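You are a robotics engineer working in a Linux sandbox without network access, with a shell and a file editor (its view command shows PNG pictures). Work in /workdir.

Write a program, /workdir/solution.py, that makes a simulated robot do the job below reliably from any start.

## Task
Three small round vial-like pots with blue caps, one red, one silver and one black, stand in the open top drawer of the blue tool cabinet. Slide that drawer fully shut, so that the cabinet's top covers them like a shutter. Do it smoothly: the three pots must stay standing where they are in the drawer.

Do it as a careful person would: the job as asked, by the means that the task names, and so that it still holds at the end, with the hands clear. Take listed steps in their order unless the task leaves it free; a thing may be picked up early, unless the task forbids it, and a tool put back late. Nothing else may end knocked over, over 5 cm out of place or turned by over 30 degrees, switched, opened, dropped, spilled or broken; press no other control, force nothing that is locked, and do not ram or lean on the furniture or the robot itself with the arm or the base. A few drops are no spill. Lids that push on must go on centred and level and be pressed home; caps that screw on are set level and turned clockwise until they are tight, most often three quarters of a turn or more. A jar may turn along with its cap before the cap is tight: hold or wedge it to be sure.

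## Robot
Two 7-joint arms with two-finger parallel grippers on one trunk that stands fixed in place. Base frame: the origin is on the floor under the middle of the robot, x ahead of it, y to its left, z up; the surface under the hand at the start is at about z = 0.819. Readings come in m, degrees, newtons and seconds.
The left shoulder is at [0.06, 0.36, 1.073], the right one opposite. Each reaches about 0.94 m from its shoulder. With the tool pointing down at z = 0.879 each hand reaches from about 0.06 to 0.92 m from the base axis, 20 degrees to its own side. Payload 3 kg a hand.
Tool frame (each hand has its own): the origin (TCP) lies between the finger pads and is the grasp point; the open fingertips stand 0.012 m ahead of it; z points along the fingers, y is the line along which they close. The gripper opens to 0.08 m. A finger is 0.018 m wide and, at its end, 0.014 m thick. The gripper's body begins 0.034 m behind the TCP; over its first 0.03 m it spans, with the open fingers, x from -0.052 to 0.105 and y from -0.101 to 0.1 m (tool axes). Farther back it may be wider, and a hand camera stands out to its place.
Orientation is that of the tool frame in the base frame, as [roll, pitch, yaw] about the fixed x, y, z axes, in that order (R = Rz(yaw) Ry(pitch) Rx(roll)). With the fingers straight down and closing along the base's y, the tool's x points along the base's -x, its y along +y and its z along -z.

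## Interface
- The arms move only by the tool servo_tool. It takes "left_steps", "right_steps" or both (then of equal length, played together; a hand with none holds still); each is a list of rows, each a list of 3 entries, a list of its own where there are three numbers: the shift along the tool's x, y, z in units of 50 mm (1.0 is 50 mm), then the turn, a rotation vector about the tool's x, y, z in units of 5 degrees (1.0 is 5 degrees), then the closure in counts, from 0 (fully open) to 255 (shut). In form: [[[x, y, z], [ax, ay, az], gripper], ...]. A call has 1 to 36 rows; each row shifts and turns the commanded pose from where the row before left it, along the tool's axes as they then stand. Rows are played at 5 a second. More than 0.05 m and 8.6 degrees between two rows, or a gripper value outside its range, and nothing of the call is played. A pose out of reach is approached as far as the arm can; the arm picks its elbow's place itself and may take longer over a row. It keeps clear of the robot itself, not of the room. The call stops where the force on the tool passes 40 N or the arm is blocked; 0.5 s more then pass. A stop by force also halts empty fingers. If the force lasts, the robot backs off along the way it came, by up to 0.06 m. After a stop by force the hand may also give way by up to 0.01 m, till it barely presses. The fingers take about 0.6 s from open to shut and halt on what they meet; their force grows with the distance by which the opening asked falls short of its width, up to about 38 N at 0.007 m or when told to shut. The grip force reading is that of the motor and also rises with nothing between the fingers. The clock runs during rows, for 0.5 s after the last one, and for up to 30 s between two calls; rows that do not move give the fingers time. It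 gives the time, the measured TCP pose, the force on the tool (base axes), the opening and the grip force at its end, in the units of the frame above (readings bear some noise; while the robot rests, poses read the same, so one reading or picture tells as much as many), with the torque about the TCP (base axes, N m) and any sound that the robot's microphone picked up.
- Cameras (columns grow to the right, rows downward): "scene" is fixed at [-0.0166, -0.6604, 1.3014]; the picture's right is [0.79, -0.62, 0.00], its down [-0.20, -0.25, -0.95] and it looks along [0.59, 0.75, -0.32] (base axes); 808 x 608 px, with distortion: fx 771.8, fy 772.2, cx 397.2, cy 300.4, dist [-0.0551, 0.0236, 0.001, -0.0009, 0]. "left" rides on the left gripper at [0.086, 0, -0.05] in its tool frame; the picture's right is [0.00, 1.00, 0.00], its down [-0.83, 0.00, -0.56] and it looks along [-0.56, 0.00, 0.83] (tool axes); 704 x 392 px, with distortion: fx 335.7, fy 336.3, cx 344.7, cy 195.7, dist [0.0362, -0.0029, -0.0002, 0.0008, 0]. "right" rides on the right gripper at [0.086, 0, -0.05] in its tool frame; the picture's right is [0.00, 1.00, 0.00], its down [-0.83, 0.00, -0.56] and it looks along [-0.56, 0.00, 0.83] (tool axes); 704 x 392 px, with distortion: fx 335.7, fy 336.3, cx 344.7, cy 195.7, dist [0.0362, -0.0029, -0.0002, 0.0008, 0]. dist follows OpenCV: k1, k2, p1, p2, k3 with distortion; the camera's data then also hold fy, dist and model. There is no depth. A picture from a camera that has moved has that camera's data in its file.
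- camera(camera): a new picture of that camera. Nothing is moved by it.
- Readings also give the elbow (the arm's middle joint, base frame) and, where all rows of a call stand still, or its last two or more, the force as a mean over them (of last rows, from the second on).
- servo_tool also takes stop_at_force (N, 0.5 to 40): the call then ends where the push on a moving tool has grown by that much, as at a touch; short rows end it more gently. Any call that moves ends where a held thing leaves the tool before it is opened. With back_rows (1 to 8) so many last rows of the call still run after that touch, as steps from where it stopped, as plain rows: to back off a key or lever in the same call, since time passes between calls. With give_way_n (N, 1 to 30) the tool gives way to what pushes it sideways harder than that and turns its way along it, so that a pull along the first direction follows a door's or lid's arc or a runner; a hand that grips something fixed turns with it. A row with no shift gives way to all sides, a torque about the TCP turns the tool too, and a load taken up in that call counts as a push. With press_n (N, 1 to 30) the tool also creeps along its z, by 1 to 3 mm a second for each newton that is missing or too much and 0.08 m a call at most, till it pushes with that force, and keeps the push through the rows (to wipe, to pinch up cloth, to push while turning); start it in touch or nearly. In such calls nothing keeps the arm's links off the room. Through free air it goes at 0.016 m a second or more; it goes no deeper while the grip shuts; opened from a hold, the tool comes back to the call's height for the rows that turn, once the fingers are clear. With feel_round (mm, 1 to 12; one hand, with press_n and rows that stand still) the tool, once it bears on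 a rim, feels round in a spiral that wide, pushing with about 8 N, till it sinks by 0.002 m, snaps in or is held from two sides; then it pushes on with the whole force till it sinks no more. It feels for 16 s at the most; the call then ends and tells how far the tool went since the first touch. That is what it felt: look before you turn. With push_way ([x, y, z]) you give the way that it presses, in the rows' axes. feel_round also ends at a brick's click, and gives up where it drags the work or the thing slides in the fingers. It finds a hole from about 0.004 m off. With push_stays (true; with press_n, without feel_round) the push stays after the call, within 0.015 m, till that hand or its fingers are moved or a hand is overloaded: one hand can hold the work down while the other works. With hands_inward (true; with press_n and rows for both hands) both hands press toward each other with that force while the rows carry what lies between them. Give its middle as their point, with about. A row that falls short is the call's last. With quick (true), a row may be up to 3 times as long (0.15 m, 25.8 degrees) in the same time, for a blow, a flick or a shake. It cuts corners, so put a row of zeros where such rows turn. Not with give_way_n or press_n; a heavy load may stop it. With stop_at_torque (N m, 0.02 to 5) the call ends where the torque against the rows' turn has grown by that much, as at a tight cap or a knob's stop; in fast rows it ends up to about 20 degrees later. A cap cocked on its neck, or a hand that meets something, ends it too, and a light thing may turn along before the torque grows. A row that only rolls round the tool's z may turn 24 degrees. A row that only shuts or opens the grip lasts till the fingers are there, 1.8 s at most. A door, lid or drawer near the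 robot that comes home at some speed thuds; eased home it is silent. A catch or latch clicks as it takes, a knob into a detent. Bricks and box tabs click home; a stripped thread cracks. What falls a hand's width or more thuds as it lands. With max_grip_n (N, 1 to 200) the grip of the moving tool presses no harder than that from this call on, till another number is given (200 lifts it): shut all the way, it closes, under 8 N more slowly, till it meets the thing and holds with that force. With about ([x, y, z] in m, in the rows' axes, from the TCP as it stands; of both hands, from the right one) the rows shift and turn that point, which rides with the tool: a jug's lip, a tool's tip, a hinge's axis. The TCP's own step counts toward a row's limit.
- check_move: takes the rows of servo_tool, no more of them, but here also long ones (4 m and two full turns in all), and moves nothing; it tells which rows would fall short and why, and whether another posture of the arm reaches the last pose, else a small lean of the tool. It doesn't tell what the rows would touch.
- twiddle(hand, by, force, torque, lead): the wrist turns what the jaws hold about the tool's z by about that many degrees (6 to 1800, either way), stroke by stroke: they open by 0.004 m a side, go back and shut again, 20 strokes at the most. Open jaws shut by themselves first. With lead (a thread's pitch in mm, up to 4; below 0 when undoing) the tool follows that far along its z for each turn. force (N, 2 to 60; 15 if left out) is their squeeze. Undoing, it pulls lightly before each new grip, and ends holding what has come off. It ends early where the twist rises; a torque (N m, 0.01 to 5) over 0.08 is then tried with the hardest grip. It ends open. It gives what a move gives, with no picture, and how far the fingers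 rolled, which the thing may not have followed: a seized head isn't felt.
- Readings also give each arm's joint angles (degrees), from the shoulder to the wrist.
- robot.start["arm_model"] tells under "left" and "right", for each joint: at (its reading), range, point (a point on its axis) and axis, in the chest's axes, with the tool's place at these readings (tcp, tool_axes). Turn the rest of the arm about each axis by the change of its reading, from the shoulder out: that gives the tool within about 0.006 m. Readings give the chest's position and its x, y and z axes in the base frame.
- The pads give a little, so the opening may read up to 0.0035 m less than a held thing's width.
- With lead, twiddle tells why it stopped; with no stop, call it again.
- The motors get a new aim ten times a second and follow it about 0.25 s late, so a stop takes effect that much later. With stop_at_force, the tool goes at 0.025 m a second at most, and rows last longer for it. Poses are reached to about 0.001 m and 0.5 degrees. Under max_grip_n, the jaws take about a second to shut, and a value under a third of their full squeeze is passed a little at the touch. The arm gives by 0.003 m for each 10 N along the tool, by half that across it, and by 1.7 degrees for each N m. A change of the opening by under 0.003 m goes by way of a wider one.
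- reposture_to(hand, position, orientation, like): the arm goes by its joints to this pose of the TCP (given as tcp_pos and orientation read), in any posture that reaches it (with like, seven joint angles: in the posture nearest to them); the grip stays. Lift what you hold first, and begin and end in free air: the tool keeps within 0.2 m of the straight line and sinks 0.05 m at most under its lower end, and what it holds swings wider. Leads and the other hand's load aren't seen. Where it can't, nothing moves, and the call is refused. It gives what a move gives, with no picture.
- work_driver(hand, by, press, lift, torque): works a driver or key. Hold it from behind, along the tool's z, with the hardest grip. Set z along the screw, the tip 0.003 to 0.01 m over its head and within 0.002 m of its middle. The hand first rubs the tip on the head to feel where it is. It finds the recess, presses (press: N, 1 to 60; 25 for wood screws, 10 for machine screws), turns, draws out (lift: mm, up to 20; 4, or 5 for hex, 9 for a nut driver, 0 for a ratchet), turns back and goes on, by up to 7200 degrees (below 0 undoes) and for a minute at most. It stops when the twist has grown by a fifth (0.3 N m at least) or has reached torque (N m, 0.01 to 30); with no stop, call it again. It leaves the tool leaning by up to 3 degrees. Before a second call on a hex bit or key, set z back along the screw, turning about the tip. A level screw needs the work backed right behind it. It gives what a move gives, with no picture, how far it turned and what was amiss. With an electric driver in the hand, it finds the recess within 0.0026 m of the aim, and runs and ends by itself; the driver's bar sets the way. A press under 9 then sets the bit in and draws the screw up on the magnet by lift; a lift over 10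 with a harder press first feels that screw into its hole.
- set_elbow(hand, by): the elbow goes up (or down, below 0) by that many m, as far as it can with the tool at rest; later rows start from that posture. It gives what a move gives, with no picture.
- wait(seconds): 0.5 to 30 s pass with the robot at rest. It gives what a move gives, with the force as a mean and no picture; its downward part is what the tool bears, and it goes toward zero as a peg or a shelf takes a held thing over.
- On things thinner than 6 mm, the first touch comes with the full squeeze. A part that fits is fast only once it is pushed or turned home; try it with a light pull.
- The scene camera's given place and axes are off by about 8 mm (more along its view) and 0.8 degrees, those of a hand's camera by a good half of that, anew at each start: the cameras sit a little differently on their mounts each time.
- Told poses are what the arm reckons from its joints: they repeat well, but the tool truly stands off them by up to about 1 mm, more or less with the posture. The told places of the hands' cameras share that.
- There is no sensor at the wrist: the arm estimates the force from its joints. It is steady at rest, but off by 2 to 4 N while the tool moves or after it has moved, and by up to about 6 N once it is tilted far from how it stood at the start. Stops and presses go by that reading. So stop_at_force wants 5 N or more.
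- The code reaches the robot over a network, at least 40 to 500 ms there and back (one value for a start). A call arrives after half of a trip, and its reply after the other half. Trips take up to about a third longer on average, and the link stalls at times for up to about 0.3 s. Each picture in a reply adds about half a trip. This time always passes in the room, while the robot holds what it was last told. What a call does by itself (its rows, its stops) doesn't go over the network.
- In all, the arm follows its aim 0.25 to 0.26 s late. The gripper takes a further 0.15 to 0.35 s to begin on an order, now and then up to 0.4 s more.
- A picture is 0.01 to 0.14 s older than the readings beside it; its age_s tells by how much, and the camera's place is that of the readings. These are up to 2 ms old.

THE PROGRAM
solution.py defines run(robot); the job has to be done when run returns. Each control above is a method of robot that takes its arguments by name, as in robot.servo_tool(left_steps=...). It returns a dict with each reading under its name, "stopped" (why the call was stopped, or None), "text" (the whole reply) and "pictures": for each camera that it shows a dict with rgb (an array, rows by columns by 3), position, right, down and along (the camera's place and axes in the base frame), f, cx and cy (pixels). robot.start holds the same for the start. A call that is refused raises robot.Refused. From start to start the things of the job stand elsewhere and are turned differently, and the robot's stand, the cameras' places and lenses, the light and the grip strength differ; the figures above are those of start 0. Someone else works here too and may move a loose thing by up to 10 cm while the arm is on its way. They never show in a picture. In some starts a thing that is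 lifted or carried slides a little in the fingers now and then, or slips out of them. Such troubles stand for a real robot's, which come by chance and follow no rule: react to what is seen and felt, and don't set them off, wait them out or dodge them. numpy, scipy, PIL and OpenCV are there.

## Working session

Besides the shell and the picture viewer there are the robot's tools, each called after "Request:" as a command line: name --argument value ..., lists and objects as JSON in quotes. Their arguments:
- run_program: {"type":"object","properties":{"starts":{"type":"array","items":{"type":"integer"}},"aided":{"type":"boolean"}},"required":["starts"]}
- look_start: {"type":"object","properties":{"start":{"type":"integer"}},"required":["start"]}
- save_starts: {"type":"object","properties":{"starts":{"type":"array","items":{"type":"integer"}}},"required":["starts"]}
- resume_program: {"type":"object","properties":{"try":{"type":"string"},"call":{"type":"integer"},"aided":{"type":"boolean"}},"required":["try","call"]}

Start 0 reads:
time_s: 0.0
left_tcp_pos: [0.5029, 0.2613, 1.191]
left_orientation: [-180.0, 0.0, 180.0]
left_ft_force: [0.0, 0.0, 0.0]
left_wrist_torque: [0.0, 0.0, 0.0]
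left_finger_gap: 0.08
left_grip_force: 0.1
left_joint angles: [5.6, -19.5, 6.0, 121.6, 2.0, 77.8, 10.8]
left_elbow: [0.031, 0.3539, 1.3981]
right_tcp_pos: [0.4915, -0.1796, 1.1804]
right_orientation: [-180.0, 0.0, -180.0]
right_ft_force: [0.0, 0.0, 0.0]
right_wrist_torque: [0.0, 0.0, 0.0]
right_finger_gap: 0.08
right_grip_force: 0.0
right_joint angles: [11.3, -17.2, 10.0, 120.8, 3.0, 76.2, 20.1]
right_elbow: [0.0423, -0.3489, 1.3989]
chest position: [-0.0001, -0.0002, 1.0728]
chest axes: [[1.0, 0.0, 0.0], [0.0, 1.0, 0.0], [0.0, 0.0, 1.0]]
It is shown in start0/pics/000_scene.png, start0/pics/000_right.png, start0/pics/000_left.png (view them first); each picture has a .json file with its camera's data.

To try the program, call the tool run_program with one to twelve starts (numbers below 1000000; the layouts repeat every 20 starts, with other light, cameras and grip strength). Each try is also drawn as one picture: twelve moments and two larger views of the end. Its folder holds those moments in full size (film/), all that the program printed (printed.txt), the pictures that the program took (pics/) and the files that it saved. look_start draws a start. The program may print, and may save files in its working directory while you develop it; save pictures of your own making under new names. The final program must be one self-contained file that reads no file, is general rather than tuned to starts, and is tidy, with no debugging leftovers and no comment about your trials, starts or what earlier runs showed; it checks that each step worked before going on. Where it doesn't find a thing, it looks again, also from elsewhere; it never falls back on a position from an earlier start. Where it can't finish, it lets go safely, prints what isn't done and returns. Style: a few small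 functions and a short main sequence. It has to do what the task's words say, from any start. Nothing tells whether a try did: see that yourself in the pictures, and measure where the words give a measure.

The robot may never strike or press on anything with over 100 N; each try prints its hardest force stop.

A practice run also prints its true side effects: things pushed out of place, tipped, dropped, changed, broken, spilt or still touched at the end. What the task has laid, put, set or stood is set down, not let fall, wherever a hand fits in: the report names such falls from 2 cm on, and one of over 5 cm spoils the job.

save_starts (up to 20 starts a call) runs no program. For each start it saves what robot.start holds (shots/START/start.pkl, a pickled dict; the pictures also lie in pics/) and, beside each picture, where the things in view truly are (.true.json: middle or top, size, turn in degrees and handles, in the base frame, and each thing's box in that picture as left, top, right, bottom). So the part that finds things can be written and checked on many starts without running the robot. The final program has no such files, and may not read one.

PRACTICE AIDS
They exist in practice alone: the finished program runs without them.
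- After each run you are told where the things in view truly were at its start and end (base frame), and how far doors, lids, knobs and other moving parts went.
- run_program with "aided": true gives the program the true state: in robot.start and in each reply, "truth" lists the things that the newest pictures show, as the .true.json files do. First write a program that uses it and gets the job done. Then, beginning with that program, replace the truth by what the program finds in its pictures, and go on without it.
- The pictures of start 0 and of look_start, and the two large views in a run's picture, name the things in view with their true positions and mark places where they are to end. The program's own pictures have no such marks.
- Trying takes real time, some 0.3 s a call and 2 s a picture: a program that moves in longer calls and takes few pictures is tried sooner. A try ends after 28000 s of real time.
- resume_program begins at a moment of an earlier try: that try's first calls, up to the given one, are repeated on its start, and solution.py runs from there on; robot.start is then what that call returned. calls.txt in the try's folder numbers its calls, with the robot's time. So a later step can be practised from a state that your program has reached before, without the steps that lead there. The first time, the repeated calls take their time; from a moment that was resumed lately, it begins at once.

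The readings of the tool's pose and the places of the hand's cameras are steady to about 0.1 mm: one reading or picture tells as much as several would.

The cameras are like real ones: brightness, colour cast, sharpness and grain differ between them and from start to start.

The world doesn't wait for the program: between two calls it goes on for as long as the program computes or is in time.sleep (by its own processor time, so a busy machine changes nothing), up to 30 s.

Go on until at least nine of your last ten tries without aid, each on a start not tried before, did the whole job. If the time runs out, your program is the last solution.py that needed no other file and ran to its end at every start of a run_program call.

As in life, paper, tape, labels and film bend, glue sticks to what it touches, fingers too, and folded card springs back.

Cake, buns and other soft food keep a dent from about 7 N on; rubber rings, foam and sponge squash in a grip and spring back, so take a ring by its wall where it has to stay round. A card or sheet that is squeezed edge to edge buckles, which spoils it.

```bash
cd /workdir; ls -laR . | head -50; cat start0/pics/*.json
```

```text
.:
total 16
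drwxr-xr-x  4 agent agent 4096 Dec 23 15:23 .
drwxr-xr-x 22 root  root  4096 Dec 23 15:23 ..
drwxr-xr-x  2 agent agent 4096 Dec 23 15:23 pics
drwxr-xr-x  3 agent agent 4096 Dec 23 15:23 start0

./pics:
total 8
drwxr-xr-x 2 agent agent 4096 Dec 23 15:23 .
drwxr-xr-x 4 agent agent 4096 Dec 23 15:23 ..

./start0:
total 12
drwxr-xr-x 3 agent agent 4096 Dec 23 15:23 .
drwxr-xr-x 4 agent agent 4096 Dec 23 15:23 ..
drwxr-xr-x 2 agent agent 4096 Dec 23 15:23 pics

./start0/pics:
total 1396
drwxr-xr-x 2 agent agent   4096 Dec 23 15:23 .
drwxr-xr-x 3 agent agent   4096 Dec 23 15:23 ..
-rw-r--r-- 1 agent agent    274 Jan  1  1970 000_left.json
-rw-r--r-- 1 agent agent 350138 Jan  1  1970 000_left.png
-rw-r--r-- 1 agent agent    273 Jan  1  1970 000_right.json
-rw-r--r-- 1 agent agent 390924 Jan  1  1970 000_right.png
-rw-r--r-- 1 agent agent    277 Jan  1  1970 000_scene.json
-rw-r--r-- 1 agent agent 661748 Jan  1  1970 000_scene.png
{"position": [0.4155, 0.2615, 1.2429], "right": [-0.0019, 1.0, -0.0005], "down": [0.8266, 0.002, 0.5627], "along": [0.5627, 0.0007, -0.8266], "f": 335.7, "cx": 344.7, "cy": 195.7, "fy": 336.3, "dist": [0.0362, -0.0029, -0.0002, 0.0008, 0], "model": "radial", "age_s": 0.039}{"position": [0.4059, -0.1795, 1.2307], "right": [-0.0028, 1.0, -0.0], "down": [0.8266, 0.0024, 0.5628], "along": [0.5628, 0.0015, -0.8266], "f": 335.7, "cx": 344.7, "cy": 195.7, "fy": 336.3, "dist": [0.0362, -0.0029, -0.0002, 0.0008, 0], "model": "radial", "age_s": 0.054}{"position": [-0.0166, -0.6604, 1.3014], "right": [0.7866, -0.6174, 0.0], "down": [-0.1958, -0.2494, -0.9484], "along": [0.5856, 0.746, -0.3171], "f": 771.8, "cx": 397.2, "cy": 300.4, "fy": 772.2, "dist": [-0.0551, 0.0236, 0.001, -0.0009, 0], "model": "radial", "age_s": 0.069}
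```

View /workdir/start0/pics/000_scene.png

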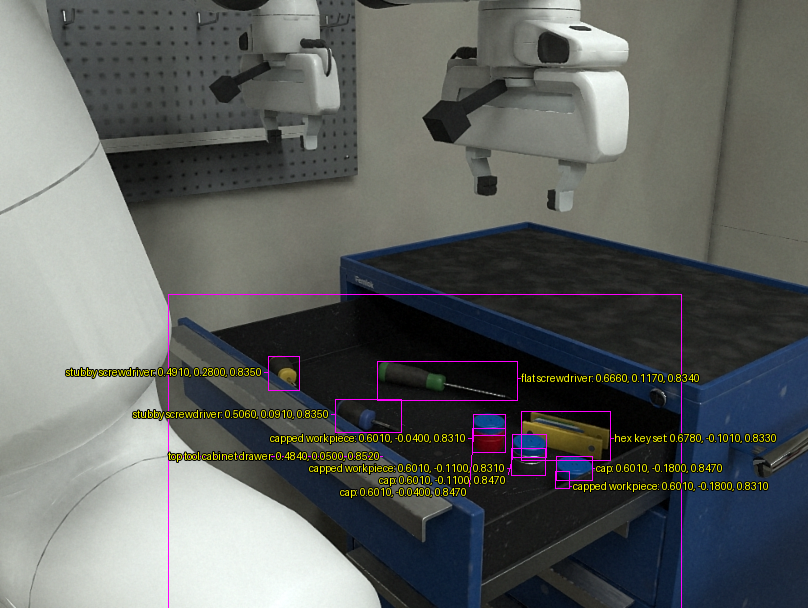

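View /workdir/start0/pics/000_right.png

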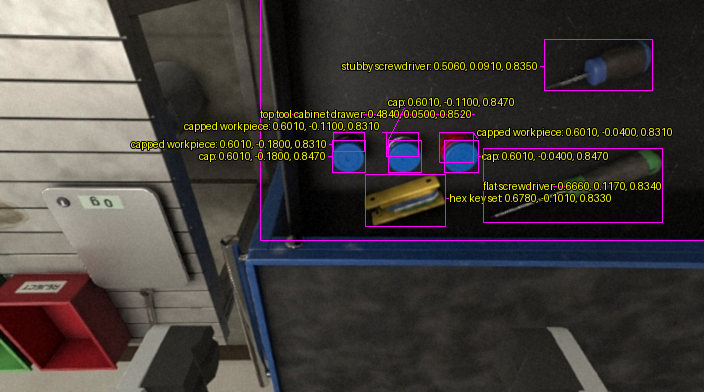

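View /workdir/start0/pics/000_left.png

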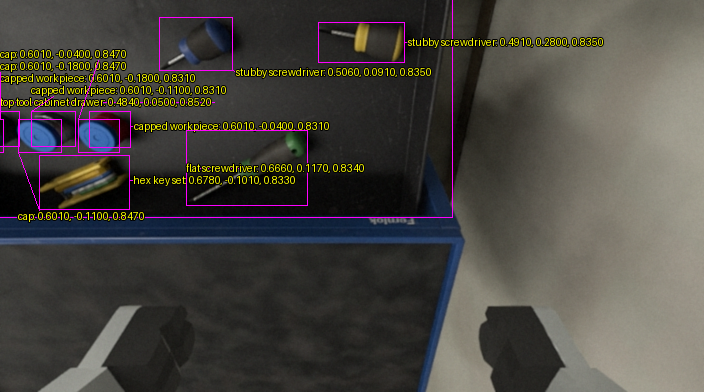

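Request:
save_starts --starts '[0,1,2,3,4,5,6,7,8,9,10,11,12,13,14,15,16,17,18,19]'

```text
shots/0: start.pkl, pics/000_scene.true.json, pics/000_right.true.json, pics/000_left.true.json
shots/1: start.pkl, pics/000_scene.true.json, pics/000_right.true.json, pics/000_left.true.json
shots/2: start.pkl, pics/000_scene.true.json, pics/000_right.true.json, pics/000_left.true.json
shots/3: start.pkl, pics/000_scene.true.json, pics/000_right.true.json, pics/000_left.true.json
shots/4: start.pkl, pics/000_scene.true.json, pics/000_right.true.json, pics/000_left.true.json
shots/5: start.pkl, pics/000_scene.true.json, pics/000_right.true.json, pics/000_left.true.json
shots/6: start.pkl, pics/000_scene.true.json, pics/000_right.true.json, pics/000_left.true.json
shots/7: start.pkl, pics/000_scene.true.json, pics/000_right.true.json, pics/000_left.true.json
shots/8: start.pkl, pics/000_scene.true.json, pics/000_right.true.json, pics/000_left.true.json
shots/9: start.pkl, pics/000_scene.true.json, pics/000_right.true.json, pics/000_left.true.json
shots/10: start.pkl, pics/000_scene.true.json, pics/000_right.true.json, pics/000_left.true.json
shots/11: start.pkl, pics/000_scene.true.json, pics/000_right.true.json, pics/000_left.true.json
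shots/12: start.pkl, pics/000_scene.true.json, pics/000_right.true.json, pics/000_left.true.json
shots/13: start.pkl, pics/000_scene.true.json, pics/000_right.true.json, pics/000_left.true.json
shots/14: start.pkl, pics/000_scene.true.json, pics/000_right.true.json, pics/000_left.true.json
shots/15: start.pkl, pics/000_scene.true.json, pics/000_right.true.json, pics/000_left.true.json
shots/16: start.pkl, pics/000_scene.true.json, pics/000_right.true.json, pics/000_left.true.json
shots/17: start.pkl, pics/000_scene.true.json, pics/000_right.true.json, pics/000_left.true.json
shots/18: start.pkl, pics/000_scene.true.json, pics/000_right.true.json, pics/000_left.true.json
shots/19: start.pkl, pics/000_scene.true.json, pics/000_right.true.json, pics/000_left.true.json
```

```bash
cd /workdir; ls -R shots/0; cat shots/0/pics/000_scene.true.json; echo; python3 -c "
import pickle
s=pickle.load(open('shots/0/start.pkl','rb'))
for k,v in s.items():
    if k=='pictures':
        for c,p in v.items(): print(c,{a:(b if a!='rgb' else b.shape) for a,b in p.items()})
    else: print(k,v)
"; nproc; python3 -c "import cv2,scipy,numpy;print(cv2.__version__,scipy.__version__,numpy.__version__)"
```

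```text
shots/0:
pics
start.pkl

shots/0/pics:
000_left.json
000_left.png
000_left.true.json
000_right.json
000_right.png
000_right.true.json
000_scene.json
000_scene.png
000_scene.true.json
{"time_s": 0.0, "things": [{"name": "top tool cabinet drawer", "centre": [0.484, 0.05, 0.852], "handles": [[0.328, 0.05, 0.912]], "moves": "slides", "axis": [-1.0, 0.0, 0.0], "now": 0.3, "shut_open": [0.0, 0.375], "box": [168, 294, 681, 615]}, {"name": "capped workpiece", "centre": [0.601, -0.04, 0.831], "size": [0.04, 0.04, 0.025], "yaw": -90.0, "tilt": 0, "foot_top_z": [0.819, 0.844], "box": [472, 428, 505, 452]}, {"name": "capped workpiece", "centre": [0.601, -0.11, 0.831], "size": [0.04, 0.04, 0.025], "yaw": -90.0, "tilt": 0, "foot_top_z": [0.819, 0.844], "box": [511, 448, 545, 475]}, {"name": "capped workpiece", "centre": [0.601, -0.18, 0.831], "size": [0.04, 0.04, 0.025], "yaw": -90.0, "tilt": 0, "foot_top_z": [0.819, 0.844], "box": [555, 471, 569, 488]}, {"name": "cap", "centre": [0.601, -0.18, 0.847], "size": [0.04, 0.04, 0.013], "yaw": -90.0, "tilt": 0, "foot_top_z": [0.841, 0.854], "box": [556, 456, 592, 480]}, {"name": "cap", "centre": [0.601, -0.11, 0.847], "size": [0.04, 0.04, 0.013], "yaw": -90.0, "tilt": 0, "foot_top_z": [0.841, 0.854], "box": [512, 434, 546, 457]}, {"name": "stubby screwdriver", "centre": [0.491, 0.28, 0.835], "size": [0.095, 0.036, 0.033], "yaw": -98.0, "tilt": 0, "foot_top_z": [0.819, 0.852], "handles": [[0.495, 0.306, 0.835]], "box": [268, 356, 299, 390]}, {"name": "cap", "centre": [0.601, -0.04, 0.847], "size": [0.04, 0.04, 0.013], "yaw": -90.0, "tilt": 0, "foot_top_z": [0.841, 0.854], "box": [473, 414, 505, 435]}, {"name": "stubby screwdriver", "centre": [0.506, 0.091, 0.835], "size": [0.095, 0.036, 0.033], "yaw": -64.0, "tilt": 0, "foot_top_z":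 [0.819, 0.852], "handles": [[0.495, 0.114, 0.835]], "box": [335, 399, 401, 432]}, {"name": "hex key set", "centre": [0.678, -0.101, 0.833], "size": [0.105, 0.036, 0.028], "yaw": -68.0, "tilt": 0, "foot_top_z": [0.819, 0.847], "box": [521, 411, 610, 460]}, {"name": "flat screwdriver", "centre": [0.666, 0.117, 0.834], "size": [0.214, 0.034, 0.031], "yaw": -59.0, "tilt": 0, "foot_top_z": [0.819, 0.85], "handles": [[0.635, 0.168, 0.834]], "box": [377, 361, 517, 400]}]}
stopped None
text time_s: 0.0
left_tcp_pos: [0.5029, 0.2613, 1.191]
left_orientation: [-180.0, 0.0, 180.0]
left_ft_force: [0.0, 0.0, 0.0]
left_wrist_torque: [0.0, 0.0, 0.0]
left_finger_gap: 0.08
left_grip_force: 0.1
left_joint angles: [5.6, -19.5, 6.0, 121.6, 2.0, 77.8, 10.8]
left_elbow: [0.031, 0.3539, 1.3981]
right_tcp_pos: [0.4915, -0.1796, 1.1804]
right_orientation: [-180.0, 0.0, -180.0]
right_ft_force: [0.0, 0.0, 0.0]
right_wrist_torque: [0.0, 0.0, 0.0]
right_finger_gap: 0.08
right_grip_force: 0.0
right_joint angles: [11.3, -17.2, 10.0, 120.8, 3.0, 76.2, 20.1]
right_elbow: [0.0423, -0.3489, 1.3989]
chest position: [-0.0001, -0.0002, 1.0728]
chest axes: [[1.0, 0.0, 0.0], [0.0, 1.0, 0.0], [0.0, 0.0, 1.0]]
time_s 0.0
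left_tcp_pos [0.5029, 0.2613, 1.191]
left_orientation [-180.0, 0.0, 180.0]
left_ft_force [0.0, 0.0, 0.0]
left_wrist_torque [0.0, 0.0, 0.0]
left_finger_gap 0.08
left_grip_force 0.1
left_joint angles [5.6, -19.5, 6.0, 121.6, 2.0, 77.8, 10.8]
left_elbow [0.031, 0.3539, 1.3981]
right_tcp_pos [0.4915, -0.1796, 1.1804]
right_orientation [-180.0, 0.0, -180.0]
right_ft_force [0.0, 0.0, 0.0]
right_wrist_torque [0.0, 0.0, 0.0]
right_finger_gap 0.08
right_grip_force 0.0
right_joint angles [11.3, -17.2, 10.0, 120.8, 3.0, 76.2, 20.1]
right_elbow [0.0423, -0.3489, 1.3989]
chest position [-0.0001, -0.0002, 1.0728]
chest axes [[1.0, 0.0, 0.0], [0.0, 1.0, 0.0], [0.0, 0.0, 1.0]]
scene {'position': array([-0.0166, -0.6604,  1.3014]), 'right': array([ 0.7866, -0.6174,  0.    ]), 'down': array([-0.1958, -0.2494, -0.9484]), 'along': array([ 0.5856,  0.746 , -0.3171]), 'f': 771.8, 'cx': 397.2, 'cy': 300.4, 'fy': 772.2, 'dist': array([-0.0551,  0.0236,  0.001 , -0.0009,  0.    ]), 'model': 'radial', 'age_s': 0.069, 'rgb': (608, 808, 3)}
right {'position': array([ 0.4059, -0.1795,  1.2307]), 'right': array([-0.0028,  1.    , -0.    ]), 'down': array([0.8266, 0.0024, 0.5628]), 'along': array([ 0.5628,  0.0015, -0.8266]), 'f': 335.7, 'cx': 344.7, 'cy': 195.7, 'fy': 336.3, 'dist': array([ 0.0362, -0.0029, -0.0002,  0.0008,  0.    ]), 'model': 'radial', 'age_s': 0.054, 'rgb': (392, 704, 3)}
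left {'position': array([0.4155, 0.2615, 1.2429]), 'right': array([-1.9e-03,  1.0e+00, -5.0e-04]), 'down': array([0.8266, 0.002 , 0.5627]), 'along': array([ 5.627e-01,  7.000e-04, -8.266e-01]), 'f': 335.7, 'cx': 344.7, 'cy': 195.7, 'fy': 336.3, 'dist': array([ 0.0362, -0.0029, -0.0002,  0.0008,  0.    ]), 'model': 'radial', 'age_s': 0.039, 'rgb': (392, 704, 3)}
arm_model {'left': {'at': [5.58, -19.49, 5.99, 121.56, 2.04, 77.83, 10.8], 'range': [[-164.0, 164.0], [-99.0, 99.0], [-164.0, 164.0], [6.0, 174.0], [-164.0, 164.0], [-33.0, 179.0], [-209.0, 119.0]], 'point': [[0.06, 0.36, 0.0], [0.06, 0.36, 0.0], [-0.0449, 0.3702, 0.2979], [0.0312, 0.3542, 0.3253], [0.4165, 0.2777, 0.325], [0.4165, 0.2777, 0.325], [0.5029, 0.2612, 0.218]], 'axis': [[0.0, 0.0, -1.0], [0.0972, 0.9953, 0.0], [0.332, -0.0324, -0.9427], [0.1946, 0.9803, 0.0348], [-0.9602, 0.1832, 0.2107], [0.1874, 0.9823, 0.0], [-0.0002, 0.0001, 1.0]], 'slides': [False, False, False, False, False, False, False], 'tcp': [0.5029, 0.2612, 0.118], 'tool_axes': [[-1.0, 0.0, -0.0002], [0.0, 1.0, -0.0001], [0.0002, -0.0001, -1.0]]}, 'right': {'at': [11.29, -17.19, 10.01, 120.77, 3.04, 76.19, 20.09], 'range': [[-164.0, 164.0], [-99.0, 99.0], [-164.0, 164.0], [6.0, 174.0], [-164.0, 164.0], [-33.0, 179.0], [-209.0, 119.0]], 'point': [[0.06, -0.36, 0.0], [0.06, -0.36, 0.0], [-0.0316, -0.3783, 0.3019], [0.0417, -0.349, 0.3259], [0.4088, -0.2098, 0.3143], [0.4088, -0.2098, 0.3143], [0.4914, -0.1795, 0.2073]], 'axis': [[0.0, 0.0, 1.0], [-0.1957, 0.9807, 0.0], [-0.2898, -0.0578, 0.9553], [-0.3556, 0.9332, -0.0514], [0.9118, 0.3343, -0.2386], [-0.3442, 0.9389, 0.0001], [0.0, 0.0002, -1.0]], 'slides': [False, False, False, False, False, False, False], 'tcp': [0.4914, -0.1795, 0.1073], 'tool_axes': [[-1.0, -0.0008, 0.0], [-0.0008, 1.0,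 0.0002], [0.0, 0.0002, -1.0]]}}
2
4.12.0 1.16.1 2.3.5
```

```bash
cd /workdir; mkdir -p view; cat > mont.py <<'E'
import pickle,cv2,numpy as np
for cam,sc,n in (('scene',0.5,4),('left',0.57,4),('right',0.57,4)):
    ims=[]
    for i in range(20):
        s=pickle.load(open(f'shots/{i}/start.pkl','rb'))
        im=cv2.resize(s['pictures'][cam]['rgb'][:,:,::-1],None,fx=sc,fy=sc,interpolation=cv2.INTER_AREA).copy()
        cv2.putText(im,str(i),(5,20),0,0.7,(0,255,255),2)
        ims.append(im)
    h=max(i.shape[0] for i in ims);w=max(i.shape[1] for i in ims)
    ims=[np.pad(i,((0,h-i.shape[0]),(0,w-i.shape[1]),(0,0))) for i in ims]
    cv2.imwrite(f'view/m_{cam}.png',np.vstack([np.hstack(ims[r*n:(r+1)*n]) for r in range(20//n)]))
E
python3 mont.py
```

```text
(no output)
```

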